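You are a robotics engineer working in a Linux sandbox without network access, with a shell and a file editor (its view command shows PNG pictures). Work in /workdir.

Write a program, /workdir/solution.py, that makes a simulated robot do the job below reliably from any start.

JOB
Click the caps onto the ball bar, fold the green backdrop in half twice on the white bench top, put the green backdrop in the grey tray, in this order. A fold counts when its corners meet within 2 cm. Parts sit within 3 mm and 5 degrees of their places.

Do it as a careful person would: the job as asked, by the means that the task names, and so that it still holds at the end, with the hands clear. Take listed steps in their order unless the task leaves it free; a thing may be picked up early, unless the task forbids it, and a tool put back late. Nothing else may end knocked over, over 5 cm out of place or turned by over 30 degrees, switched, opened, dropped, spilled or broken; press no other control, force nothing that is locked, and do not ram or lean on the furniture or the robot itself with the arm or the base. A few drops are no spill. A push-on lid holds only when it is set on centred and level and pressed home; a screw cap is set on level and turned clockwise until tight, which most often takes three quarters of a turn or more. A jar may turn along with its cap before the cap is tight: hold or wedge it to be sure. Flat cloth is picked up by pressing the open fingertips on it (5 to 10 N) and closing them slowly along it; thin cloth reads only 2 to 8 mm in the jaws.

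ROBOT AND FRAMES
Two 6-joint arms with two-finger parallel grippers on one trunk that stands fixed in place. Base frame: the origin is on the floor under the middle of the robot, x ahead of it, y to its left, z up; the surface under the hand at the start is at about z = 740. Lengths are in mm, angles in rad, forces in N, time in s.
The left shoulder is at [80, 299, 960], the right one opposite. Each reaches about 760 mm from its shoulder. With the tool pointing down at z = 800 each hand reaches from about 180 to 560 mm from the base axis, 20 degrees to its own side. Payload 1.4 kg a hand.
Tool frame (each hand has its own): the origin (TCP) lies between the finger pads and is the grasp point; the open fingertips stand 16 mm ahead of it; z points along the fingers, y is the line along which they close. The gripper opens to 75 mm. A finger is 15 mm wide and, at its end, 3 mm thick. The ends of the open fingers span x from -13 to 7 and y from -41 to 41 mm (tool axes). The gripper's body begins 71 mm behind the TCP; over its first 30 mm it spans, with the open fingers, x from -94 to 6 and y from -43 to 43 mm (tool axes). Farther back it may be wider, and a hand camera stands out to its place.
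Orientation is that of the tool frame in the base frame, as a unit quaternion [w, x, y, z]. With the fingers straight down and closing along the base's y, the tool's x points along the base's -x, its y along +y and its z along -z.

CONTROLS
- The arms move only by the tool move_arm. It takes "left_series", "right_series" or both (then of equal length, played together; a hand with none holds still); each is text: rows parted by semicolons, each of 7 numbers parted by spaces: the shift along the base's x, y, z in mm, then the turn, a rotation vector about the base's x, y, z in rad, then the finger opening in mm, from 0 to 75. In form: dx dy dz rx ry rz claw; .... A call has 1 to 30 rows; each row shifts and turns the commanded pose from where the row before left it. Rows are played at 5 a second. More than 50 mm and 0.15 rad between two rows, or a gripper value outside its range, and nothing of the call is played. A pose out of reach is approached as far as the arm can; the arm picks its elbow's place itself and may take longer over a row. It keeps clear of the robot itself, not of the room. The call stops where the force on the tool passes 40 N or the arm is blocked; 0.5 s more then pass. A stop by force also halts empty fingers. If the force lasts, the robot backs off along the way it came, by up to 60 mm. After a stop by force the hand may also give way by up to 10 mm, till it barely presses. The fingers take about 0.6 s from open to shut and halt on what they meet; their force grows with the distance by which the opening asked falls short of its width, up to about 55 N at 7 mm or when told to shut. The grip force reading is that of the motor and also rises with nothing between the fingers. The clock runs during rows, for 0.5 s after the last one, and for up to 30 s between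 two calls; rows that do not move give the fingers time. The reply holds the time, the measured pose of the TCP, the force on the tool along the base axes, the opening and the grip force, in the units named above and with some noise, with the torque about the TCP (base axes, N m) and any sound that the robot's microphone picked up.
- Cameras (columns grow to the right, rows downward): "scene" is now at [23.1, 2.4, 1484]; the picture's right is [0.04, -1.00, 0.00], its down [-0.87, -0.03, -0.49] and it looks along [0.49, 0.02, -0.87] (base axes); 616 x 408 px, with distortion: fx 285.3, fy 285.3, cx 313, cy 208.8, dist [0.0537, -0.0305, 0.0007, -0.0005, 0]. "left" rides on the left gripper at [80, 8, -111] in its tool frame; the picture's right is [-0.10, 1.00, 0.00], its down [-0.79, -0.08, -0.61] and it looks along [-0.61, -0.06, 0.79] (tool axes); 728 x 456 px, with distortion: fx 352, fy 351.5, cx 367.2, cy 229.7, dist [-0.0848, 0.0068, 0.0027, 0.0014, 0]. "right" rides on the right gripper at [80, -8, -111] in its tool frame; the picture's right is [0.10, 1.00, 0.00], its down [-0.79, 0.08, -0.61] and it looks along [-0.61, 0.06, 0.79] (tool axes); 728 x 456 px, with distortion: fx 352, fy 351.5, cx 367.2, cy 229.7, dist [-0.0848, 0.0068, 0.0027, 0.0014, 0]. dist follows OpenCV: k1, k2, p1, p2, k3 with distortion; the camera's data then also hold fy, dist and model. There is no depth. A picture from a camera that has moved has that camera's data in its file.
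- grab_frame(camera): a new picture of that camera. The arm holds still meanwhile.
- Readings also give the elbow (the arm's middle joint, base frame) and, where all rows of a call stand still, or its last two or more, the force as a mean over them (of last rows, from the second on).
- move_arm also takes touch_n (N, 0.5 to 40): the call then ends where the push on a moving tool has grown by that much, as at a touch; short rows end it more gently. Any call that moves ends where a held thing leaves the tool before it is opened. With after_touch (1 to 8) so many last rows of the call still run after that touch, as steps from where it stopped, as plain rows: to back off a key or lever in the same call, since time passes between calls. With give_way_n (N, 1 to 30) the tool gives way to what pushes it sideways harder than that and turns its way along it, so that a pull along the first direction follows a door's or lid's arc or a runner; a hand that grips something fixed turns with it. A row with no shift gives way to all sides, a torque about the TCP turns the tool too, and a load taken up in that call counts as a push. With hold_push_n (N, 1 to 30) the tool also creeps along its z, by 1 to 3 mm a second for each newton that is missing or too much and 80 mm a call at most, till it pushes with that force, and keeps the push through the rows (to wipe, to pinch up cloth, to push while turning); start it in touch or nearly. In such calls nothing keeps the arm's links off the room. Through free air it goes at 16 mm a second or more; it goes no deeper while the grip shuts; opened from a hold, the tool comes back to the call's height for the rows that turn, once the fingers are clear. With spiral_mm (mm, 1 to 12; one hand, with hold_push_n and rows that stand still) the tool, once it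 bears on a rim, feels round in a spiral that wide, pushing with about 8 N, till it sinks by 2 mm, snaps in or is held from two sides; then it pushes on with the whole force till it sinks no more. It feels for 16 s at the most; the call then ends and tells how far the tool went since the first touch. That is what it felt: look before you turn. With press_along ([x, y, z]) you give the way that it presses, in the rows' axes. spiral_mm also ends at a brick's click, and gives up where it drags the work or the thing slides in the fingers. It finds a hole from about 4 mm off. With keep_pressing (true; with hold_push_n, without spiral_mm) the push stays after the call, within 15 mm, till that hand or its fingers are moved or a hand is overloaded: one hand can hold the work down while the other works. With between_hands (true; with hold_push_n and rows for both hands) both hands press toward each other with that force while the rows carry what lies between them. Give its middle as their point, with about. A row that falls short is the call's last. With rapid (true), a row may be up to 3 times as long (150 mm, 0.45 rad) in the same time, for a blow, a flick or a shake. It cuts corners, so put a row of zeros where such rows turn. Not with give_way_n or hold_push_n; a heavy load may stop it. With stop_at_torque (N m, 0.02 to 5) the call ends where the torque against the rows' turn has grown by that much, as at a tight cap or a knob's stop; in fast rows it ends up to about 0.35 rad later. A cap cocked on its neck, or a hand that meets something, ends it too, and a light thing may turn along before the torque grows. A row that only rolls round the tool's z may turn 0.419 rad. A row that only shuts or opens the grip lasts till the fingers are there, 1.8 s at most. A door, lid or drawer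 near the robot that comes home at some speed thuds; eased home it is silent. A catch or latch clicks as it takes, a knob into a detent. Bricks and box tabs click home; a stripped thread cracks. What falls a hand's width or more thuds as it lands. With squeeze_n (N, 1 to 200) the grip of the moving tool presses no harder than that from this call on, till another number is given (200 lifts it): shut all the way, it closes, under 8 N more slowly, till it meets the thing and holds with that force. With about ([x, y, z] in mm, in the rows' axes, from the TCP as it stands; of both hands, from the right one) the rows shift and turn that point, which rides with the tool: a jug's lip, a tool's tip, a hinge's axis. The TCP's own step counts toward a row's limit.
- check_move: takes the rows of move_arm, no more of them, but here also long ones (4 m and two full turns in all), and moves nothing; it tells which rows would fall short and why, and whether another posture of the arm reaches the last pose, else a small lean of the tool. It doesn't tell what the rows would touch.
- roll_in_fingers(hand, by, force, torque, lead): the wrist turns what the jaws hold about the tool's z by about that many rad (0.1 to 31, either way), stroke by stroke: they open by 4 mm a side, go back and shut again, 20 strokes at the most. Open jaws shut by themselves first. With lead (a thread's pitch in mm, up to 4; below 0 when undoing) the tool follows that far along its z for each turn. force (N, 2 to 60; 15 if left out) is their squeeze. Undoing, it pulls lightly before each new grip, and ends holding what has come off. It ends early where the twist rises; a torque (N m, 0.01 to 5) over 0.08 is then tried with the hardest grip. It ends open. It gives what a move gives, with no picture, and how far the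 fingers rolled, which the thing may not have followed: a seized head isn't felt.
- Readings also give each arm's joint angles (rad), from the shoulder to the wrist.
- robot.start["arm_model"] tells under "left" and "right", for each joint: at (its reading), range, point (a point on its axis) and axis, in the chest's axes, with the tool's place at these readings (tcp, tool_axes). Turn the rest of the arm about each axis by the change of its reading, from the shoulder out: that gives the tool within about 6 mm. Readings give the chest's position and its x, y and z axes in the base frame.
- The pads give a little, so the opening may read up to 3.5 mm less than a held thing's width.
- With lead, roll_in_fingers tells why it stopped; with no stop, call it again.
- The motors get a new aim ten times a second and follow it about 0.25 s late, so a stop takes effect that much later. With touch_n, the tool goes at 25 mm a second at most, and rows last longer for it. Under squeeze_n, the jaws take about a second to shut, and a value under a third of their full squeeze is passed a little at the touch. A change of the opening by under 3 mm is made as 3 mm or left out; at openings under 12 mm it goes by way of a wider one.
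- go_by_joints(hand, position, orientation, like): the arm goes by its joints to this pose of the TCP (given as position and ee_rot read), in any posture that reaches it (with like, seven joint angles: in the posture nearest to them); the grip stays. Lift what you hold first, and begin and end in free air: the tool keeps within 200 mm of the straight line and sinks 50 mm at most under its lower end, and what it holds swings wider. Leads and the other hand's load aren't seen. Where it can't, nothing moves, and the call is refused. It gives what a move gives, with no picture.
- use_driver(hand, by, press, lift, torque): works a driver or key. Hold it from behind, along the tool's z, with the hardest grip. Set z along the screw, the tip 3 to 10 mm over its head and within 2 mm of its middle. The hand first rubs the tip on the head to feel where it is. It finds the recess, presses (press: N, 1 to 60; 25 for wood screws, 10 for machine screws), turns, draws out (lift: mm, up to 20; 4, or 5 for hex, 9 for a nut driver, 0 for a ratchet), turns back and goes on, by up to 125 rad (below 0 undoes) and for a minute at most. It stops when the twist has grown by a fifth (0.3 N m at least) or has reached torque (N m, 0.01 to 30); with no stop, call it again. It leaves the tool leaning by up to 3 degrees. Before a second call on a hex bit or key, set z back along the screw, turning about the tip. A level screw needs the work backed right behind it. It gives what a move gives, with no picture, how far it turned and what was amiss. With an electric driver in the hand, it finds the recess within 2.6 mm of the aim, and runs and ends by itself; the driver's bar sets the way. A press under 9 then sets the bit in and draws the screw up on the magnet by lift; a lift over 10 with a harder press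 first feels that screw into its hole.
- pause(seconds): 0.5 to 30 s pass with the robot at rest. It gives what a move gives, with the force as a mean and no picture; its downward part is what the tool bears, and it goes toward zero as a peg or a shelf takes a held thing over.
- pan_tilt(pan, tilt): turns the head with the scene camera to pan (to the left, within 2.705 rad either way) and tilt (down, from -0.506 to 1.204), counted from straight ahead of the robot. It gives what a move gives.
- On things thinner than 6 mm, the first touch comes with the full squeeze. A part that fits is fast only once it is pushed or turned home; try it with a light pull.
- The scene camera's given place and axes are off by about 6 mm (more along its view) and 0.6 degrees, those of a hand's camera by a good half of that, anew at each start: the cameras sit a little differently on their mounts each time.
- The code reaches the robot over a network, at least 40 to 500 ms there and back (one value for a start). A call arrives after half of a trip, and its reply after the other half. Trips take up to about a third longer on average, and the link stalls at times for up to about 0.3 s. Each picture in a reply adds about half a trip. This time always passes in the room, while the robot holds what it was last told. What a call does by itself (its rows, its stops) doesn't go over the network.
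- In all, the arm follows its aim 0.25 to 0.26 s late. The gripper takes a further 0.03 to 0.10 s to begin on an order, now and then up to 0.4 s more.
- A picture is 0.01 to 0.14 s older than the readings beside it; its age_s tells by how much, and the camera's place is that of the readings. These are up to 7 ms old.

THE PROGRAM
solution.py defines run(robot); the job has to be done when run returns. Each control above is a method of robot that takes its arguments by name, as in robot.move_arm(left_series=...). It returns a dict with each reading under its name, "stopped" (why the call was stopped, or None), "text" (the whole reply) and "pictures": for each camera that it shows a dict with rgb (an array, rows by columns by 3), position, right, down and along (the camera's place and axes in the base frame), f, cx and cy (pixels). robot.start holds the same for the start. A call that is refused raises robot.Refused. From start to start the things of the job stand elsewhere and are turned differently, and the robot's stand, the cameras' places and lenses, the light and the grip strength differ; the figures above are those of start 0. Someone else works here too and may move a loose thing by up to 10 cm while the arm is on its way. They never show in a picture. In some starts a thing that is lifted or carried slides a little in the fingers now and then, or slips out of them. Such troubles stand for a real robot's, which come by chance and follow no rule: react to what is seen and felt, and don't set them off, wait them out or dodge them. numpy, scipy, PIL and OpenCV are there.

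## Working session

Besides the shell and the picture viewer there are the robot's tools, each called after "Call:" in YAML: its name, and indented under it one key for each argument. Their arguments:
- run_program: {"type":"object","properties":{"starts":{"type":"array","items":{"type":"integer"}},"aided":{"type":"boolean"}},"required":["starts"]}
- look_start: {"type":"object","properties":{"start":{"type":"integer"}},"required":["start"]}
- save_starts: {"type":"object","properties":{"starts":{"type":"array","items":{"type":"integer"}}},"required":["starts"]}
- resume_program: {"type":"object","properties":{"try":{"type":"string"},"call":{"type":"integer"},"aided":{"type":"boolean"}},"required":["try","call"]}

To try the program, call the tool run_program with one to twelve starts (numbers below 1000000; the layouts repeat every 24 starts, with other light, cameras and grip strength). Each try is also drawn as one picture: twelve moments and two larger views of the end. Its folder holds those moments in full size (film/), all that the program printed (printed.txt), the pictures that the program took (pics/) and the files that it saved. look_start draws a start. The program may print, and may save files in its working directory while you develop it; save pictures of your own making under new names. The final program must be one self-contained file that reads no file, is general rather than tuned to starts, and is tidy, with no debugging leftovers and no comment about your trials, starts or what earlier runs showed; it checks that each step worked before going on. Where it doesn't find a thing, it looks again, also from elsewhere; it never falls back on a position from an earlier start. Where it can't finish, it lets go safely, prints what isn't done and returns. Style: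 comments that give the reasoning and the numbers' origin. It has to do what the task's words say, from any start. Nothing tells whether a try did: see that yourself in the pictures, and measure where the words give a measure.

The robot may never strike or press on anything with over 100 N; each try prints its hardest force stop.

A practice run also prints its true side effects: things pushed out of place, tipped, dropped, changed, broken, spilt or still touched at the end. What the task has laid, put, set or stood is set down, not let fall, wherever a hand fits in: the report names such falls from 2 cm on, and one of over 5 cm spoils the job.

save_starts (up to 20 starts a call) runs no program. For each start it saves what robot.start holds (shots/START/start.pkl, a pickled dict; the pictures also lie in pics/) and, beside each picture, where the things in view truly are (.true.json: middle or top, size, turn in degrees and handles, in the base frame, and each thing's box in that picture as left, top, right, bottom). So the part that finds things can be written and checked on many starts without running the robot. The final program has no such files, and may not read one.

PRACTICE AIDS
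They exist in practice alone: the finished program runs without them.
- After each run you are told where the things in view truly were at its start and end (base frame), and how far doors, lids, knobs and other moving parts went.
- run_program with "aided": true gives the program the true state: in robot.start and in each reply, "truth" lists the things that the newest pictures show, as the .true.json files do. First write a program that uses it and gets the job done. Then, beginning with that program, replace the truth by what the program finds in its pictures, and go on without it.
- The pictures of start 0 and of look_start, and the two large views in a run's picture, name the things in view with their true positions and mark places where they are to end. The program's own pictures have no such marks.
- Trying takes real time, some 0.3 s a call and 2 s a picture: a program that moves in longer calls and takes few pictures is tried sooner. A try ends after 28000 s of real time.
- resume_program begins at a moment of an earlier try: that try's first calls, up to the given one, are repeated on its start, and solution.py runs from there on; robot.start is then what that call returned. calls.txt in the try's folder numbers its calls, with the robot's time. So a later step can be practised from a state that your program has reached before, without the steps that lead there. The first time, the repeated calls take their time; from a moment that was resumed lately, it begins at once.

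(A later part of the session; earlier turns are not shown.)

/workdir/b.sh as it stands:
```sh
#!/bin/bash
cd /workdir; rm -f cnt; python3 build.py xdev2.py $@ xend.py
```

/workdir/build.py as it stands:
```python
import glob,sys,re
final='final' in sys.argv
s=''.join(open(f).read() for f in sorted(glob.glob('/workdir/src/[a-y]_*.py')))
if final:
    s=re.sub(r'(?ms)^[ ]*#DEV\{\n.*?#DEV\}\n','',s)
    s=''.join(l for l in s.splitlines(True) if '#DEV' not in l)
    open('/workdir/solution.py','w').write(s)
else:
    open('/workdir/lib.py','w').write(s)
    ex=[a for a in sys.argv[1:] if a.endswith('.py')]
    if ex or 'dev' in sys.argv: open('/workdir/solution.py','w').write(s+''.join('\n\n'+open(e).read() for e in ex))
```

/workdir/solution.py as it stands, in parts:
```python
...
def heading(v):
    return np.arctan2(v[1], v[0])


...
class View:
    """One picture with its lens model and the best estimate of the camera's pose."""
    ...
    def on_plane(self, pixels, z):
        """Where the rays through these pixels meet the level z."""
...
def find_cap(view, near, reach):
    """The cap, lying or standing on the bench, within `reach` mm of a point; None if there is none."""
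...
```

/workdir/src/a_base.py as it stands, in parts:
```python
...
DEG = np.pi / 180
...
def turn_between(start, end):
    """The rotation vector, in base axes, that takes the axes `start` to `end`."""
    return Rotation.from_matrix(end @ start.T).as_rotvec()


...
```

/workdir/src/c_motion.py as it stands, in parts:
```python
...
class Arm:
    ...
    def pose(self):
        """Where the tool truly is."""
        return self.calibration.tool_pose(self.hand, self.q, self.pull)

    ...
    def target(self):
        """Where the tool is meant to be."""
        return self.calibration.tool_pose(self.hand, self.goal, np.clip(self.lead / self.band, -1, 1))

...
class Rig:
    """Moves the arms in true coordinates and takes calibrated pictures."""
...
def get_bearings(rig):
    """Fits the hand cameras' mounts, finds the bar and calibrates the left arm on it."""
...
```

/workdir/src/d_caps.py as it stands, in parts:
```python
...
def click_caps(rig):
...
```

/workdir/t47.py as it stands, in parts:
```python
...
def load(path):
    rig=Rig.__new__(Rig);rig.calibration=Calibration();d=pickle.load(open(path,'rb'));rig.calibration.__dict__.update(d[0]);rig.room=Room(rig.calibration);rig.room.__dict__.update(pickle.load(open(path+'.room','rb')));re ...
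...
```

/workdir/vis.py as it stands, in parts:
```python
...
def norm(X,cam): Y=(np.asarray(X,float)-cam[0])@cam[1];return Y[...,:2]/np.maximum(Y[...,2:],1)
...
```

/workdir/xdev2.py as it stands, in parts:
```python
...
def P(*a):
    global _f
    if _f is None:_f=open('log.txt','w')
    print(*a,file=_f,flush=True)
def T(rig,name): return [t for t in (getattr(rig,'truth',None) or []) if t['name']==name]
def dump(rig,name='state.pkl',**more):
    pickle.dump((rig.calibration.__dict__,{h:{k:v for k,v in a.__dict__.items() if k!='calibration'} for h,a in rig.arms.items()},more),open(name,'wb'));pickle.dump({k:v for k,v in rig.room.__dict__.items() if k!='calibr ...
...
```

Call:
run_program:
  starts: [216,217,218,219,220,221,222,223,224,225,226,227]

```text
start 216: the program ran to its end; ended at 630 s after 353 calls; force stops 0; side effects: none; picture: runs/212_start216/film.png
truly, at the start (base frame, mm): sphere cap middle [653.0, 451.0, 759.0], turned -31.0 degrees; sphere cap middle [361.0, 394.0, 759.0], turned 169.0 degrees; sphere cap middle [281.0, 362.0, 759.0], turned -144.0 degrees; sphere cap middle [476.0, 379.0, 759.0], turned 149.0 degrees; green backdrop middle [440.0, 44.0, 741.0], its own corners [[278.0, 225.0, 741.0], [296.0, -154.0, 741.0], [604.0, -137.0, 741.0], [582.0, 241.0, 742.0]], 98% lying open; white bench top top [498.0, -295.0, 740.0], turned -90.0 degrees; tray top [412.0, -342.0, 744.0], turned -90.0 degrees; ball bar middle [383.0, 290.0, 771.0], turned -90.0 degrees; grey tray middle [412.0, -342.0, 752.0], turned -90.0 degrees
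truly, at the end (base frame, mm): sphere cap middle [278.0, 290.0, 783.0], turned -104.0 degrees; sphere cap middle [418.0, 290.0, 783.0], turned -103.0 degrees; sphere cap middle [488.0, 290.0, 783.0], turned 87.0 degrees; sphere cap middle [348.0, 290.0, 783.0], turned -91.0 degrees; green backdrop middle [428.0, -331.0, 748.0], its own corners [[490.0, -232.0, 745.0], [495.0, -239.0, 753.0], [493.0, -230.0, 750.0], [490.0, -235.0, 747.0]], 25% lying open; white bench top top [498.0, -295.0, 740.0], turned -90.0 degrees; tray top [412.0, -342.0, 744.0], turned -90.0 degrees; ball bar middle [383.0, 290.0, 771.0], turned -90.0 degrees; grey tray middle [412.0, -342.0, 752.0], turned -90.0 degrees

start 217: the program ran to its end; ended at 766 s after 415 calls; force stops 0; side effects: none; picture: runs/212_start217/film.png
truly, at the start (base frame, mm): sphere cap middle [388.0, 440.0, 759.0], turned -104.0 degrees; sphere cap middle [473.0, 442.0, 759.0], turned -176.0 degrees; sphere cap middle [641.0, 232.0, 759.0], turned 90.0 degrees; sphere cap middle [644.0, 425.0, 759.0], turned -149.0 degrees; green backdrop middle [479.0, 13.0, 741.0], its own corners [[302.0, 180.0, 741.0], [352.0, -196.0, 741.0], [657.0, -154.0, 741.0], [604.0, 221.0, 742.0]], 99% lying open; white bench top top [548.0, -295.0, 740.0], turned -90.0 degrees; tray top [464.0, -370.0, 744.0], turned -88.0 degrees; ball bar middle [433.0, 290.0, 771.0], turned -90.0 degrees
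truly, at the end (base frame, mm): sphere cap middle [468.0, 290.0, 783.0], turned -81.0 degrees; sphere cap middle [328.0, 290.0, 783.0], turned -73.0 degrees; sphere cap middle [538.0, 290.0, 783.0], turned 173.0 degrees; sphere cap middle [398.0, 290.0, 783.0], turned -97.0 degrees; green backdrop middle [475.0, -376.0, 750.0], its own corners [[532.0, -274.0, 745.0], [535.0, -281.0, 753.0], [531.0, -275.0, 750.0], [532.0, -277.0, 747.0]], 25% lying open; white bench top top [548.0, -295.0, 740.0], turned -90.0 degrees; tray top [464.0, -369.0, 744.0], turned -88.0 degrees; ball bar middle [433.0, 290.0, 771.0], turned -90.0 degrees; grey tray middle [464.0, -369.0, 752.0], turned -88.0 degrees

start 218: the program ran to its end; ended at 774 s after 414 calls; force stops 0; side effects: none; picture: runs/212_start218/film.png
truly, at the start (base frame, mm): sphere cap middle [546.0, 408.0, 759.0], turned -100.0 degrees; sphere cap middle [461.0, 503.0, 759.0], turned 75.0 degrees; sphere cap middle [444.0, 432.0, 759.0], turned -157.0 degrees; green backdrop middle [492.0, 82.0, 741.0], its own corners [[313.0, 247.0, 741.0], [368.0, -129.0, 741.0], [673.0, -83.0, 741.0], [615.0, 291.0, 742.0]], 99% lying open; white bench top top [598.0, -245.0, 740.0], turned -90.0 degrees; tray top [565.0, -274.0, 744.0], turned -85.0 degrees; ball bar middle [483.0, 340.0, 771.0], turned -90.0 degrees
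truly, at the end (base frame, mm): sphere cap middle [448.0, 340.0, 783.0], turned 47.0 degrees; sphere cap middle [518.0, 340.0, 783.0], turned -102.0 degrees; sphere cap middle [378.0, 340.0, 783.0], turned 130.0 degrees; sphere cap middle [588.0, 340.0, 783.0], turned -115.0 degrees; green backdrop middle [546.0, -281.0, 748.0], its own corners [[607.0, -181.0, 745.0], [612.0, -188.0, 753.0], [609.0, -179.0, 751.0], [608.0, -185.0, 747.0]], 25% lying open; white bench top top [598.0, -245.0, 740.0], turned -90.0 degrees; tray top [565.0, -274.0, 744.0], turned -85.0 degrees; ball bar middle [483.0, 340.0, 771.0], turned -90.0 degrees; hexagon post middle [451.0, -496.0, 776.0], turned -90.0 degrees; grey tray middle [565.0, -274.0, 752.0], turned -85.0 degrees; hexagon post middle [509.0, -496.0, 776.0], turned -90.0 degrees

start 219: the program ran to its end; ended at 618 s after 373 calls; force stops 0; side effects: none; picture: runs/212_start219/film.png
truly, at the start (base frame, mm): sphere cap middle [516.0, 562.0, 759.0], turned -4.0 degrees; sphere cap middle [274.0, 516.0, 759.0], turned 90.0 degrees; sphere cap middle [376.0, 471.0, 759.0], turned 172.0 degrees; sphere cap middle [659.0, 474.0, 759.0], turned 48.0 degrees; green backdrop middle [440.0, 135.0, 741.0], its own corners [[278.0, 316.0, 741.0], [296.0, -63.0, 741.0], [604.0, -47.0, 741.0], [582.0, 331.0, 742.0]], 98% lying open; white bench top top [548.0, -195.0, 740.0], turned -90.0 degrees; tray top [536.0, -239.0, 744.0], turned -91.0 degrees; ball bar middle [433.0, 390.0, 771.0], turned -90.0 degrees
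truly, at the end (base frame, mm): sphere cap middle [328.0, 390.0, 783.0], turned 61.0 degrees; sphere cap middle [538.0, 390.0, 783.0], turned -121.0 degrees; sphere cap middle [468.0, 390.0, 783.0], turned 97.0 degrees; sphere cap middle [398.0, 390.0, 783.0], turned 110.0 degrees; green backdrop middle [526.0, -233.0, 750.0], its own corners [[588.0, -136.0, 745.0], [590.0, -137.0, 753.0], [590.0, -135.0, 749.0], [587.0, -141.0, 747.0]], 24% lying open; white bench top top [548.0, -195.0, 740.0], turned -90.0 degrees; tray top [536.0, -239.0, 744.0], turned -91.0 degrees; hexagon post middle [401.0, -446.0, 776.0], turned -90.0 degrees; hexagon post middle [459.0, -446.0, 776.0], turned -90.0 degrees; ball bar middle [433.0, 390.0, 771.0], turned -90.0 degrees; hexagon post middle [517.0, -446.0, 776.0], turned -90.0 degrees; hexagon post middle [401.0, -504.0, 776.0], turned -90.0 degrees; grey tray middle [536.0, -239.0, 752.0], turned -91.0 degrees; hexagon post middle [459.0, -504.0, 776.0], turned -90.0 degrees; hexagon post middle [575.0, -446.0, 776.0], turned -90.0 degrees; hexagon post middle [517.0, -504.0, 776.0], turned -90.0 degrees

start 220: the program ran to its end; ended at 809 s after 449 calls; force stops 0; side effects: none; picture: runs/212_start220/film.png
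truly, at the start (base frame, mm): sphere cap middle [381.0, 436.0, 759.0], turned -113.0 degrees; sphere cap middle [459.0, 395.0, 759.0], turned 19.0 degrees; sphere cap middle [662.0, 305.0, 759.0], turned 58.0 degrees; sphere cap middle [773.0, 303.0, 759.0], turned 151.0 degrees; green backdrop middle [551.0, 37.0, 741.0], its own corners [[384.0, 213.0, 741.0], [413.0, -165.0, 741.0], [720.0, -139.0, 741.0], [687.0, 237.0, 742.0]], 99% lying open; white bench top top [598.0, -295.0, 740.0], turned -90.0 degrees; tray top [534.0, -341.0, 744.0], turned -90.0 degrees; ball bar middle [483.0, 290.0, 771.0], turned -90.0 degrees
truly, at the end (base frame, mm): sphere cap middle [588.0, 290.0, 783.0], turned -106.0 degrees; sphere cap middle [518.0, 290.0, 783.0], turned -101.0 degrees; sphere cap middle [448.0, 290.0, 783.0], turned -100.0 degrees; sphere cap middle [777.0, -5.0, 759.0], turned 93.0 degrees; green backdrop middle [551.0, 37.0, 741.0], its own corners [[384.0, 213.0, 741.0], [413.0, -165.0, 741.0], [720.0, -139.0, 741.0], [687.0, 237.0, 742.0]], 99% lying open; white bench top top [598.0, -295.0, 740.0], turned -90.0 degrees; tray top [534.0, -341.0, 744.0], turned -90.0 degrees; ball bar middle [483.0, 290.0, 771.0], turned -90.0 degrees; grey tray middle [534.0, -341.0, 752.0], turned -90.0 degrees
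Gave up: not all caps would click on. Not done: click the caps onto the ball bar; fold the backdrop twice; put the backdrop in the tray

start 221: the program ran to its end; ended at 527 s after 293 calls; force stops 0; side effects: none; picture: runs/212_start221/film.png
truly, at the start (base frame, mm): sphere cap middle [363.0, 367.0, 759.0], turned -75.0 degrees; sphere cap middle [568.0, 369.0, 759.0], turned -92.0 degrees; sphere cap middle [272.0, 385.0, 759.0], turned 87.0 degrees; sphere cap middle [395.0, 459.0, 759.0], turned -61.0 degrees; green backdrop middle [439.0, 30.0, 741.0], its own corners [[249.0, 182.0, 741.0], [330.0, -189.0, 741.0], [631.0, -122.0, 741.0], [546.0, 247.0, 742.0]], 99% lying open; white bench top top [498.0, -295.0, 740.0], turned -90.0 degrees; tray top [395.0, -358.0, 744.0], turned -84.0 degrees; ball bar middle [383.0, 290.0, 771.0], turned -90.0 degrees; grey tray middle [395.0, -358.0, 752.0], turned -84.0 degrees
truly, at the end (base frame, mm): sphere cap middle [418.0, 290.0, 783.0], turned -75.0 degrees; sphere cap middle [278.0, 290.0, 783.0], turned -86.0 degrees; sphere cap middle [488.0, 290.0, 783.0], turned 98.0 degrees; sphere cap middle [348.0, 290.0, 783.0], turned 126.0 degrees; green backdrop middle [416.0, -346.0, 749.0], its own corners [[476.0, -247.0, 745.0], [481.0, -253.0, 752.0], [478.0, -246.0, 750.0], [476.0, -249.0, 747.0]], 24% lying open; white bench top top [498.0, -295.0, 740.0], turned -90.0 degrees; tray top [395.0, -358.0, 744.0], turned -84.0 degrees; ball bar middle [383.0, 290.0, 771.0], turned -90.0 degrees; grey tray middle [395.0, -358.0, 752.0], turned -84.0 degrees

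start 222: the program ran to its end; ended at 572 s after 330 calls; force stops 0; side effects: none; picture: runs/212_start222/film.png
truly, at the start (base frame, mm): sphere cap middle [308.0, 458.0, 759.0], turned -95.0 degrees; sphere cap middle [675.0, 287.0, 759.0], turned 16.0 degrees; sphere cap middle [237.0, 379.0, 759.0], turned 15.0 degrees; sphere cap middle [537.0, 457.0, 759.0], turned 102.0 degrees; green backdrop middle [433.0, 23.0, 741.0], its own corners [[256.0, 190.0, 741.0], [307.0, -187.0, 741.0], [612.0, -144.0, 741.0], [558.0, 231.0, 742.0]], 99% lying open; white bench top top [498.0, -295.0, 740.0], turned -90.0 degrees; tray top [404.0, -333.0, 744.0], turned -86.0 degrees; ball bar middle [383.0, 290.0, 771.0], turned -90.0 degrees; grey tray middle [404.0, -333.0, 752.0], turned -86.0 degrees
truly, at the end (base frame, mm): sphere cap middle [418.0, 290.0, 783.0], turned 108.0 degrees; sphere cap middle [278.0, 290.0, 783.0], turned 127.0 degrees; sphere cap middle [488.0, 290.0, 783.0], turned 91.0 degrees; sphere cap middle [348.0, 290.0, 783.0], turned -77.0 degrees; green backdrop middle [420.0, -344.0, 748.0], its own corners [[472.0, -240.0, 745.0], [478.0, -245.0, 753.0], [475.0, -239.0, 751.0], [472.0, -243.0, 748.0]], 25% lying open; white bench top top [498.0, -295.0, 740.0], turned -90.0 degrees; tray top [404.0, -333.0, 744.0], turned -86.0 degrees; ball bar middle [383.0, 290.0, 771.0], turned -90.0 degrees; grey tray middle [404.0, -333.0, 752.0], turned -86.0 degrees

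start 223: the program ran to its end; ended at 855 s after 486 calls; force stops 0; side effects: none; picture: runs/212_start223/film.png
truly, at the start (base frame, mm): sphere cap middle [369.0, 407.0, 759.0], turned 150.0 degrees; sphere cap middle [671.0, 347.0, 759.0], turned -40.0 degrees; sphere cap middle [475.0, 358.0, 759.0], turned -75.0 degrees; sphere cap middle [601.0, 382.0, 759.0], turned -87.0 degrees; green backdrop middle [534.0, 26.0, 741.0], its own corners [[373.0, 208.0, 741.0], [389.0, -171.0, 741.0], [697.0, -156.0, 741.0], [677.0, 222.0, 742.0]], 99% lying open; white bench top top [598.0, -295.0, 740.0], turned -90.0 degrees; tray top [553.0, -377.0, 744.0], turned -87.0 degrees; ball bar middle [483.0, 290.0, 771.0], turned -90.0 degrees
truly, at the end (base frame, mm): sphere cap middle [588.0, 290.0, 783.0], turned 101.0 degrees; sphere cap middle [518.0, 290.0, 783.0], turned 50.0 degrees; sphere cap middle [448.0, 290.0, 783.0], turned -108.0 degrees; sphere cap middle [378.0, 290.0, 783.0], turned -151.0 degrees; green backdrop middle [567.0, -363.0, 748.0], its own corners [[623.0, -259.0, 745.0], [626.0, -266.0, 754.0], [622.0, -257.0, 751.0], [623.0, -262.0, 747.0]], 25% lying open; white bench top top [598.0, -295.0, 740.0], turned -90.0 degrees; tray top [553.0, -377.0, 744.0], turned -87.0 degrees; ball bar middle [483.0, 290.0, 771.0], turned -90.0 degrees; grey tray middle [553.0, -377.0, 752.0], turned -87.0 degrees

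start 224: the program ran to its end; ended at 149 s after 85 calls; force stops 0; side effects: none; picture: runs/212_start224/film.png
truly, at the start (base frame, mm): sphere cap middle [396.0, 356.0, 759.0], turned -61.0 degrees; sphere cap middle [517.0, 349.0, 759.0], turned 155.0 degrees; sphere cap middle [564.0, 278.0, 759.0], turned 156.0 degrees; sphere cap middle [723.0, 272.0, 759.0], turned 1.0 degrees; green backdrop middle [544.0, -51.0, 741.0], its own corners [[375.0, 124.0, 741.0], [408.0, -254.0, 741.0], [714.0, -226.0, 741.0], [679.0, 150.0, 742.0]], 99% lying open; white bench top top [648.0, -395.0, 740.0], turned -90.0 degrees; tray top [537.0, -461.0, 744.0], turned -85.0 degrees; ball bar middle [533.0, 190.0, 771.0], turned -90.0 degrees; red reject bin middle [110.0, 561.0, 1010.0], turned 0.0 degrees
truly, at the end (base frame, mm): sphere cap middle [568.0, 190.0, 783.0], turned 89.0 degrees; sphere cap middle [492.0, 348.0, 759.0], turned 112.0 degrees; sphere cap middle [564.0, 278.0, 759.0], turned 156.0 degrees; sphere cap middle [723.0, 272.0, 759.0], turned 1.0 degrees; green backdrop middle [544.0, -51.0, 741.0], its own corners [[375.0, 124.0, 741.0], [408.0, -254.0, 741.0], [714.0, -226.0, 741.0], [679.0, 150.0, 742.0]], 99% lying open; white bench top top [648.0, -395.0, 740.0], turned -90.0 degrees; tray top [537.0, -461.0, 744.0], turned -85.0 degrees; ball bar middle [533.0, 190.0, 771.0], turned -90.0 degrees; grey tray middle [537.0, -461.0, 752.0], turned -85.0 degrees
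Gave up: not all caps would click on. Not done: click the caps onto the ball bar; fold the backdrop twice; put the backdrop in the tray
A hand could not be taken back to its resting place.

start 225: the program ran to its end; ended at 636 s after 379 calls; force stops 0; side effects: none; picture: runs/212_start225/film.png
truly, at the start (base frame, mm): sphere cap middle [479.0, 462.0, 759.0], turned -106.0 degrees; sphere cap middle [410.0, 474.0, 759.0], turned -73.0 degrees; sphere cap middle [641.0, 430.0, 759.0], turned 80.0 degrees; sphere cap middle [327.0, 424.0, 759.0], turned 62.0 degrees; green backdrop middle [524.0, 84.0, 741.0], its own corners [[344.0, 247.0, 741.0], [402.0, -128.0, 741.0], [706.0, -79.0, 741.0], [645.0, 294.0, 742.0]], 99% lying open; white bench top top [548.0, -245.0, 740.0], turned -90.0 degrees; tray top [513.0, -323.0, 744.0], turned -87.0 degrees; ball bar middle [433.0, 340.0, 771.0], turned -90.0 degrees
truly, at the end (base frame, mm): sphere cap middle [398.0, 340.0, 783.0], turned 96.0 degrees; sphere cap middle [468.0, 340.0, 783.0], turned -80.0 degrees; sphere cap middle [328.0, 340.0, 783.0], turned 71.0 degrees; sphere cap middle [538.0, 340.0, 783.0], turned -89.0 degrees; green backdrop middle [537.0, -330.0, 748.0], its own corners [[594.0, -228.0, 745.0], [596.0, -232.0, 753.0], [596.0, -227.0, 749.0], [594.0, -231.0, 747.0]], 25% lying open; white bench top top [548.0, -245.0, 740.0], turned -90.0 degrees; tray top [513.0, -323.0, 744.0], turned -87.0 degrees; ball bar middle [433.0, 340.0, 771.0], turned -90.0 degrees; grey tray middle [513.0, -323.0, 752.0], turned -87.0 degrees; hexagon post middle [401.0, -496.0, 776.0], turned -90.0 degrees; hexagon post middle [459.0, -496.0, 776.0], turned -90.0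 degrees; hexagon post middle [517.0, -496.0, 776.0], turned -90.0 degrees

start 226: the program ran to its end; ended at 613 s after 345 calls; force stops 0; side effects: none; picture: runs/212_start226/film.png
truly, at the start (base frame, mm): sphere cap middle [613.0, 347.0, 759.0], turned -86.0 degrees; sphere cap middle [408.0, 371.0, 759.0], turned -10.0 degrees; sphere cap middle [248.0, 357.0, 759.0], turned 78.0 degrees; sphere cap middle [350.0, 429.0, 759.0], turned 177.0 degrees; green backdrop middle [444.0, 21.0, 741.0], its own corners [[277.0, 197.0, 741.0], [306.0, -181.0, 741.0], [613.0, -156.0, 741.0], [580.0, 221.0, 742.0]], 99% lying open; white bench top top [498.0, -295.0, 740.0], turned -90.0 degrees; tray top [436.0, -350.0, 744.0], turned -103.0 degrees; ball bar middle [383.0, 290.0, 771.0], turned -90.0 degrees
truly, at the end (base frame, mm): sphere cap middle [418.0, 290.0, 783.0], turned -109.0 degrees; sphere cap middle [348.0, 290.0, 783.0], turned -75.0 degrees; sphere cap middle [488.0, 290.0, 783.0], turned 111.0 degrees; sphere cap middle [278.0, 290.0, 783.0], turned -71.0 degrees; green backdrop middle [446.0, -368.0, 748.0], its own corners [[526.0, -283.0, 745.0], [528.0, -290.0, 752.0], [526.0, -278.0, 749.0], [525.0, -286.0, 747.0]], 25% lying open; white bench top top [498.0, -295.0, 740.0], turned -90.0 degrees; tray top [436.0, -350.0, 744.0], turned -103.0 degrees; ball bar middle [383.0, 290.0, 771.0], turned -90.0 degrees; grey tray middle [436.0, -350.0, 752.0], turned -103.0 degrees

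start 227: the program ran to its end; ended at 754 s after 436 calls; force stops 1, the hardest at 40 N; side effects: none; picture: runs/212_start227/film.png
truly, at the start (base frame, mm): sphere cap middle [506.0, 302.0, 765.0], turned -75.0 degrees; sphere cap middle [701.0, 381.0, 759.0], turned -8.0 degrees; sphere cap middle [517.0, 391.0, 759.0], turned 7.0 degrees; sphere cap middle [432.0, 317.0, 759.0], turned 64.0 degrees; green backdrop middle [582.0, -9.0, 741.0], its own corners [[406.0, 158.0, 741.0], [455.0, -218.0, 741.0], [760.0, -177.0, 741.0], [708.0, 198.0, 742.0]], 99% lying open; white bench top top [648.0, -345.0, 740.0], turned -90.0 degrees; tray top [524.0, -404.0, 744.0], turned -92.0 degrees; ball bar middle [533.0, 240.0, 771.0], turned -90.0 degrees
truly, at the end (base frame, mm): sphere cap middle [568.0, 240.0, 783.0], turned 158.0 degrees; sphere cap middle [428.0, 240.0, 783.0], turned -74.0 degrees; sphere cap middle [498.0, 240.0, 783.0], turned -85.0 degrees; sphere cap middle [638.0, 240.0, 783.0], turned 126.0 degrees; green backdrop middle [545.0, -397.0, 748.0], its own corners [[612.0, -300.0, 745.0], [615.0, -307.0, 752.0], [612.0, -299.0, 749.0], [612.0, -303.0, 747.0]], 25% lying open; white bench top top [648.0, -345.0, 740.0], turned -90.0 degrees; tray top [524.0, -404.0, 744.0], turned -92.0 degrees; ball bar middle [533.0, 240.0, 771.0], turned -90.0 degrees; grey tray middle [524.0, -404.0, 752.0], turned -92.0 degrees
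```

```bash
cd /workdir && cat runs/212_start224/calls.txt | cut -c1-200 | tail -45
```

```text
41 72.1 s grab_frame
42 72.5 s check_move
43 77.2 s move_arm
44 77.3 s grab_frame
45 78.8 s move_arm
46 79.9 s move_arm
47 81.0 s move_arm
48 82.0 s move_arm
49 83.1 s move_arm
50 86.0 s move_arm
51 88.1 s move_arm
52 89.4 s move_arm
53 90.6 s move_arm
54 91.9 s move_arm
55 93.0 s move_arm
56 95.9 s move_arm
57 96.1 s check_move
58 100.4 s move_arm
59 100.5 s grab_frame
60 101.2 s check_move
61 104.3 s move_arm
62 104.5 s grab_frame
63 105.0 s check_move
64 107.0 s move_arm
65 107.2 s grab_frame
66 111.5 s check_move
67 116.7 s move_arm
68 118.1 s move_arm
69 118.2 s grab_frame
70 120.0 s move_arm
71 121.0 s move_arm
72 122.1 s move_arm
73 123.2 s move_arm
74 125.0 s move_arm
75 126.1 s move_arm
76 127.5 s move_arm
77 129.1 s move_arm
78 131.4 s move_arm
79 131.6 s grab_frame
80 136.6 s check_move
81 138.9 s move_arm
82 142.2 s move_arm
83 143.7 s move_arm
84 146.4 s move_arm
85 148.5 s move_arm
```

View /workdir/runs/212_start224/film.png

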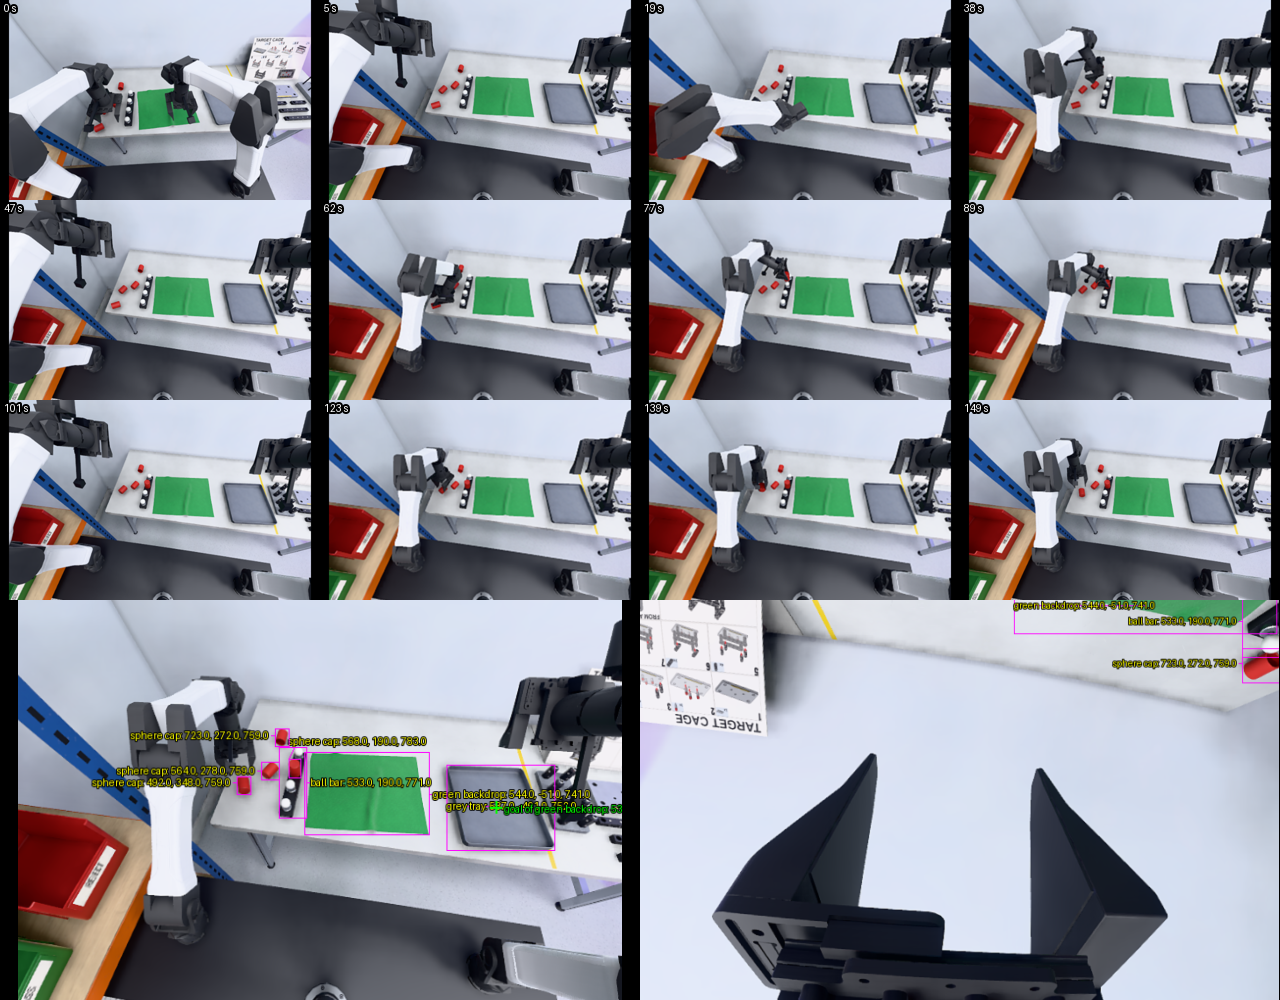

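View /workdir/runs/212_start220/film.png

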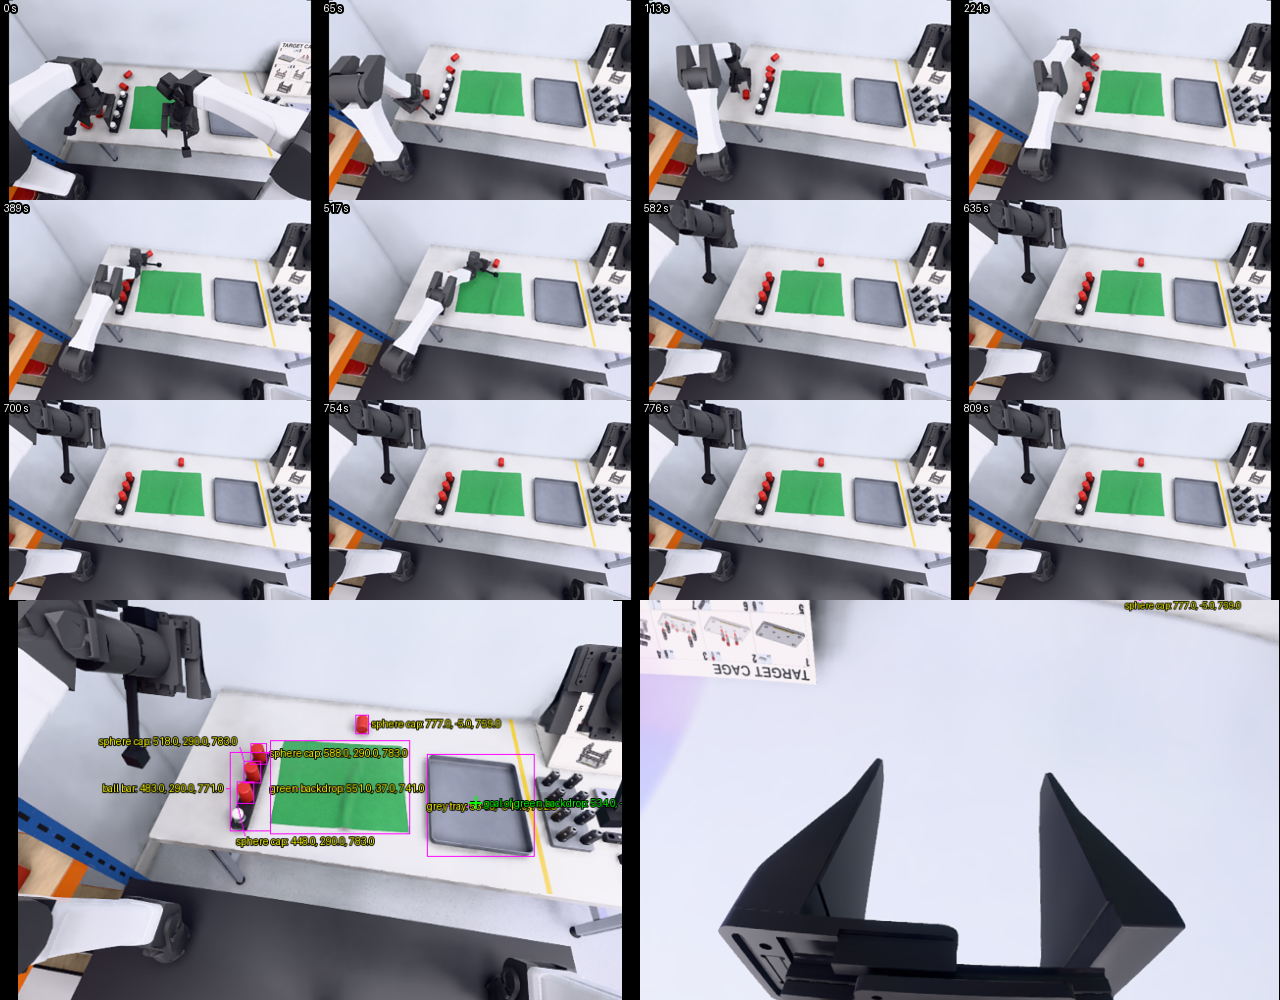

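```bash
cd /workdir && cat xdev2.py | cut -c1-220 | head -70; cat xend.py; ls runs/212_start220/pics | grep png | tr '\n' ' '
```

```text
#DEV helpers appended to experiments
import pickle,sys,time
np.set_printoptions(precision=1,suppress=True,linewidth=190)
_f=None
def P(*a):
    global _f
    if _f is None:_f=open('log.txt','w')
    print(*a,file=_f,flush=True)
def T(rig,name): return [t for t in (getattr(rig,'truth',None) or []) if t['name']==name]
def dump(rig,name='state.pkl',**more):
    pickle.dump((rig.calibration.__dict__,{h:{k:v for k,v in a.__dict__.items() if k!='calibration'} for h,a in rig.arms.items()},more),open(name,'wb'));pickle.dump({k:v for k,v in rig.room.__dict__.items() if k!='calibr
def restore(robot,path):
    rig=Rig(robot);d=pickle.load(open(path,'rb'));rig.calibration.__dict__.update(d[0])
    for h in SIDE:rig.arms[h].__dict__.update(d[1][h])
    rig.room.__dict__.update(pickle.load(open(path+'.room','rb')))
    rig.note(robot.start);rig.more=d[2];return rig
def cloth(rig):
    c=T(rig,'green backdrop');return np.array(c[0]['own_corners']) if c else None
def st(rig,tag,hands=SIDE):
    P(tag,'t',rig.reply['time'],*[f"{h[0]} e{(rig.arms[h].pose[0]-rig.arms[h].target[0]).round()} w{rig.arms[h].width}" for h in hands])
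def off(rig,corners):
    C=cloth(rig)
    if C is None:return ''
    d=corners[:,None,:2]-C[:,:2];k=np.linalg.norm(d,axis=2).argmin(1);return [d[i,k[i]].round().astype(int).tolist() if np.linalg.norm(d[i,k[i]])<40 else '' for i in range(4)]
def meet(rig,tag):
    C=cloth(rig)
    if C is None:return
    D=np.linalg.norm(C[:,None]-C,axis=-1);top=T(rig,'green backdrop')[0]['top_z']
    if D.max()<120:P(tag,C[0].astype(int).tolist(),[(C[k]-C[0]).astype(int).tolist() for k in(1,2,3)],'MAX',int(D.max()),'top',top)
    elif D[0,3]<120:P(tag,C[:2,:2].astype(int).tolist(),(C[3]-C[0]).astype(int).tolist(),(C[2]-C[1]).astype(int).tolist(),'top',top)
    else:P(tag,C[:,:2].astype(int).tolist(),'top',top)
def seecloth(rig,view):
    k=rig.calibration.see_cloth(view);rig.seen=getattr(rig,'seen',[])+[(view.camera[0],k,round(float(getattr(view,'cloth_fit',(0,0))[1])))];return k
def capst(rig,tag):pass
_note=Rig.note
KNOWN=('stops so far','time','left_','right_','chest','head pan','truth')
def note(self,reply):
    _note(self,reply);self.truth=reply.get('truth') or getattr(self,'truth',None)
    extra=[l[:160] for l in reply['text'].splitlines() if not l.startswith(KNOWN) and 'joints allow' not in l]
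    if extra and extra!=['taken']:P('  REPLY',reply['time'],extra,*([(h,a.force,a.q.round(2).tolist(),a.pose[0]) for h,a in self.arms.items()] if reply['stopped'] else []))
    return reply
Rig.note=note
_look=Rig.look
def look(self,camera):
    v=_look(self,camera);self.truth=v.truth or getattr(self,'truth',None);self.views=[];return v
Rig.look=look
def variant(L):
    import os
    n=int(open('/workdir/cnt').read()) if os.path.exists('/workdir/cnt') else 0
    open('/workdir/cnt','w').write(str(n+1));P('VARIANT',n,L[n%len(L)]);return L[n%len(L)]
def watch(rig,h,target,yaw,lean,side,dist,off=20):
    axes=tool_axes(yaw*DEG,lean*DEG,side*DEG);m=rig.calibration.mount[h][0];ray=np.array([-np.sin(off*DEG),-0.05*SIDE[h],np.cos(off*DEG)])
    rig.travel(h,(np.asarray(target,float)-axes@(m+dist*ray),axes),75)
def restore2(robot,path):
    rig=Rig(robot);d=pickle.load(open(path,'rb'));rig.calibration.__dict__.update(d[0])
    rig.room.__dict__.update(pickle.load(open(path+'.room','rb')))
    rig.note(robot.start)
    for h,a in rig.arms.items():a.adrift=True;a.opening=min(75,round(a.width));rig.anchor(h)
    return rig
def pinch_log(rig,corners,tips):
    vs=[rig.look(h) for h in SIDE];C=cloth(rig)
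    if C is None:return
    u=level(frame_of(corners)[2]);o=[]
    for (a,b),t,v in zip(((0,3),(1,2)),tips,vs):
        f,seen=fit_outline(v,corners+np.outer([1,1,-1,-1],14*u),14)
        o.append((round(((C[a]+C[b])/2-t)@u,1),round(((C[a]+C[b])/2-(corners[a]+corners[b])/2)@u,1),round(((f[a]+f[b])/2-t)@u,1),sorted(seen)))
    P('  asym',o)
def by_start(L):
    import os
    S=int(os.getcwd().split('start')[-1]);kw={}
_run=run
def run(robot):
    import traceback
    try:_run(robot)
    except Exception as e:P('EXC',repr(e)[:200],[f'{f.name}:{f.line[:70]}' for f in traceback.extract_tb(e.__traceback__)[1:3]])
000_left.png 000_right.png 000_scene.png 004_scene.png 007_left.png 011_left.png 015_left.png 019_left.png 023_left.png 027_left.png 032_left.png 036_scene.png 039_left.png 044_left.png 052_left.png 057_left.png 072_scene.png 075_left.png 080_left.png 089_left.png 099_scene.png 102_left.png 107_left.png 114_left.png 117_left.png 132_scene.png 135_left.png 140_left.png 168_scene.png 171_left.png 175_left.png 190_left.png 199_scene.png 202_left.png 206_left.png 211_left.png 218_left.png 221_left.png 235_scene.png 238_left.png 253_scene.png 256_left.png 267_scene.png 270_left.png 273_left.png 285_scene.png 288_left.png 303_scene.png 306_left.png 319_scene.png 322_left.png 336_scene.png 339_left.png 350_scene.png 353_left.png 365_scene.png 368_left.png 371_scene.png 374_left.png 377_scene.png 380_left.png 383_scene.png 386_left.png 389_scene.png 392_left.png 395_scene.png 398_left.png 401_scene.png 404_left.png 407_scene.png 410_left.png 413_scene.png 416_left.png 419_scene.png 422_left.png 425_scene.png 428_left.png 431_scene.png 434_left.png 437_scene.png 440_left.png 443_scene.png 446_left.png 449_scene.png 452_left.png 455_scene.png 458_left.png 461_scene.png 464_left.png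 467_scene.png 470_left.png 473_scene.png 476_left.png 479_scene.png 482_left.png 485_scene.png 488_left.png 
```

```bash
cd /workdir && cat > t70.py <<'E'
import sys,json,glob,numpy as np
from PIL import Image
import solution as S
d=sys.argv[1]
for f in sorted(glob.glob(d+'/pics/*_scene.png'))[1:int(sys.argv[2]) if len(sys.argv)>2 else 99]:
    j=json.load(open(f[:-4]+'.json'));j['rgb']=np.array(Image.open(f).convert('RGB'))
    v=S.View('scene',j)
    import cv2
    n,l,st,m=cv2.connectedComponentsWithStats(v.red.astype(np.uint8))
    o=[]
    for k in range(1,n):
        p=v.on_plane(m[k],759)
        if st[k,4]>20 and p[0]>620 and p[0]<900:
            c=S.find_cap(v,p,20)
            if c:o.append((c[0][:2].round().tolist(),round(S.heading(c[1])/S.DEG)%180))
    print(f[-13:],o)
E
python3 t70.py runs/212_start220 17; grep -h "  roll \|survey .* {" runs/20[0-9]_start*/log.txt | grep roll | cut -c1-200 | head -30; grep -l "  roll " runs/*/log.txt | tail -20
```

```text
004_scene.png [([774.0, 311.0], 151), ([662.0, 311.0], 59)]
036_scene.png [([774.0, 310.0], 153), ([662.0, 311.0], 59)]
072_scene.png [([774.0, 310.0], 153), ([606.0, 306.0], 29)]
099_scene.png [([774.0, 310.0], 153), ([606.0, 306.0], 29)]
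132_scene.png [([774.0, 310.0], 153)]
168_scene.png [([701.0, 287.0], 58)]
199_scene.png [([837.0, 257.0], 145)]
235_scene.png [([837.0, 257.0], 145)]
253_scene.png [([833.0, 252.0], 145)]
267_scene.png [([816.0, 227.0], 145)]
285_scene.png [([802.0, 201.0], 148)]
303_scene.png [([786.0, 156.0], 159)]
319_scene.png [([776.0, 102.0], 169)]
336_scene.png [([761.0, 34.0], 168)]
350_scene.png [([783.0, 60.0], 142)]
365_scene.png [([777.0, 2.0], 3)]
runs/081_start13/log.txt
runs/081_start15/log.txt
runs/082_start15/log.txt
runs/197_start19/log.txt
```

```bash
cd /workdir && sed -n 118,192p runs/212_start220/calls.txt | awk '{printf "%s %s %s | ",$1,$2,$4}'; cd runs/212_start220/pics; python3 ../../../mont.py /workdir/v/m.png 3 0.6 135_left.png 140_left.png 168_scene.png 171_left.png 175_left.png 190_left.png 199_scene.png 202_left.png 206_left.png; cat /workdir/mont.py | head -20; cat /workdir/xdev.py | grep -A6 "def capst"
```

```text
118 204.5 move_arm | 119 205.5 move_arm | 120 207.3 move_arm | 121 208.3 move_arm | 122 209.3 move_arm | 123 210.3 move_arm | 124 211.3 move_arm | 125 212.4 move_arm | 126 213.6 move_arm | 127 214.6 move_arm | 128 215.6 move_arm | 129 216.6 move_arm | 130 217.6 move_arm | 131 218.6 move_arm | 132 219.7 move_arm | 133 220.8 move_arm | 134 221.8 move_arm | 135 223.2 move_arm | 136 224.4 move_arm | 137 225.6 move_arm | 138 228.0 move_arm | 139 228.1 check_move | 140 232.3 move_arm | 141 232.4 grab_frame | 142 232.8 check_move | 143 236.4 move_arm | 144 236.5 grab_frame | 145 240.2 check_move | 146 242.6 move_arm | 147 243.8 move_arm | 148 243.9 grab_frame | 149 245.5 move_arm | 150 246.5 move_arm | 151 247.5 move_arm | 152 248.5 move_arm | 153 249.5 move_arm | 154 250.5 move_arm | 155 252.1 move_arm | 156 253.1 move_arm | 157 254.1 move_arm | 158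 255.3 move_arm | 159 256.8 move_arm | 160 259.0 move_arm | 161 259.1 grab_frame | 162 262.9 check_move | 163 267.7 move_arm | 164 270.9 move_arm | 165 271.9 move_arm | 166 274.5 move_arm | 167 274.6 check_move | 168 278.4 move_arm | 169 278.5 grab_frame | 170 278.9 check_move | 171 282.3 move_arm | 172 282.4 grab_frame | 173 282.9 check_move | 174 289.4 move_arm | 175 290.2 move_arm | 176 290.3 grab_frame | 177 294.4 check_move | 178 300.2 move_arm | 179 301.4 move_arm | 180 301.5 grab_frame | 181 303.1 move_arm | 182 304.9 move_arm | 183 306.2 move_arm | 184 307.8 move_arm | 185 310.0 move_arm | 186 310.1 grab_frame | 187 310.4 check_move | 188 316.4 move_arm | 189 316.5 grab_frame | 190 318.1 move_arm | 191 319.1 move_arm | 192 321.7 move_arm | import sys,cv2,numpy as np
def mont(files,out,cols,scale=1.0,labels=None):
    ims=[cv2.imread(f) if isinstance(f,str) else f for f in files]
    h=max(i.shape[0] for i in ims);w=max(i.shape[1] for i in ims)
    rows=(len(ims)+cols-1)//cols
    M=np.zeros((rows*h,cols*w,3),np.uint8)
    for k,i in enumerate(ims):
        i=i.copy()
        lab=labels[k] if labels else (files[k].split('/')[-1] if isinstance(files[k],str) else str(k))
        cv2.putText(i,lab,(5,18),0,0.55,(0,255,255),2)
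        M[k//cols*h:k//cols*h+i.shape[0],k%cols*w:k%cols*w+i.shape[1]]=i
    if scale!=1:M=cv2.resize(M,None,fx=scale,fy=scale,interpolation=cv2.INTER_AREA if scale<1 else cv2.INTER_CUBIC)
    cv2.imwrite(out,M)
if __name__=='__main__':
    mont(sys.argv[4:],sys.argv[1],int(sys.argv[2]),float(sys.argv[3]))
def capst(rig,tag):
    a=rig.arms['left'];P(tag,'t',rig.reply['time'],a.pose[0],'e',a.pose[0]-a.target[0],turn_between(a.target[1],a.pose[1])/DEG,'F',a.force,'w',a.width,rig.reply['left_finger_force'],[(c['centre'],c['yaw'],c['tilt']) for c in T(rig,'sphere cap') if np.linalg.norm((c['centre']-a.pose[0])[:2])<45])
def dump_views(rig):
    for v,_ in rig.views:v.field={k:f.astype(np.float16) for k,f in v.field.items() if 0}
    pickle.dump([(v.__dict__,c) for v,c in rig.views],open('views.pkl','wb'))
def tilt_of(a,pose,d):return turn_between(pose[1],a.pose[1])@np.cross(d,UP)/DEG
def hook_pinch(rig,h,edge,d,R,bite=43,gap=8,F=8,lead=0,thick=1.7,tilt=1,first=True,cams=(),stepw=8,fade=0.0):
```

View /workdir/v/m.png

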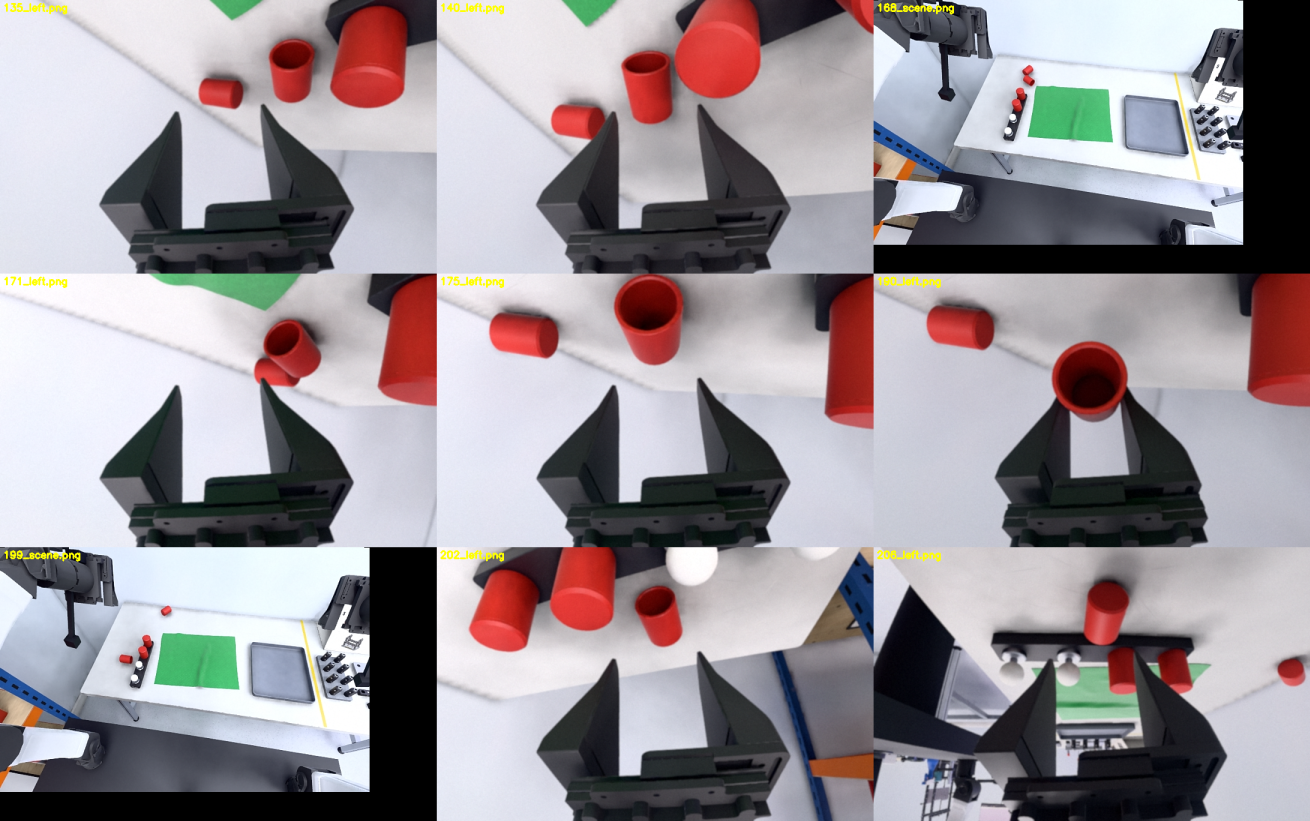

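```bash
cd /workdir && cat > x94.py <<'E'
def capst(rig,tag):
    a=rig.arms['left'];P(tag,'t',rig.reply['time'],a.pose[0],'e',a.pose[0]-a.target[0],turn_between(a.target[1],a.pose[1])/DEG,'F',a.force,'w',a.width,[(c['centre'],c['yaw'],c['tilt']) for c in T(rig,'sphere cap') if np.linalg.norm((c['centre']-a.pose[0])[:2])<65])
_settle=Rig.settle
def settle(self,hand,pose=None,within=1.2,tries=14):
    n=len(getattr(self,'misses',[]));m=_settle(self,hand,pose,within,tries)
    if len(getattr(self,'misses',[]))-n>7:P('  SLOWSETTLE',np.array(self.misses[n:]),self.arms[hand].q.round(2).tolist())
    return m
Rig.settle=settle
_travel=Rig.travel
def travel(self,hand,pose,opening=None,held=None):
    try:return _travel(self,hand,pose,opening,held)
    except Stopped as e:
        if 'clear way' in str(e) and not getattr(self,'dumped',0):self.dumped=1;dump(self,'tight.pkl',goal=(hand,pose,opening,held))
        raise
Rig.travel=travel
_survey=survey_caps
def survey_caps(rig):
    _survey(rig);rig.n=getattr(rig,'n',0)+1;dump(rig,f'caps{rig.n}.pkl');P('  true',[np.round(c['centre']).astype(int).tolist() for c in T(rig,'sphere cap')])
def run(robot):
    rig=Rig(robot);get_bearings(rig);click_caps(rig);P('CAPS DONE',rig.reply['time'])
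E
./b.sh x94.py
```

```text
(no output)
```

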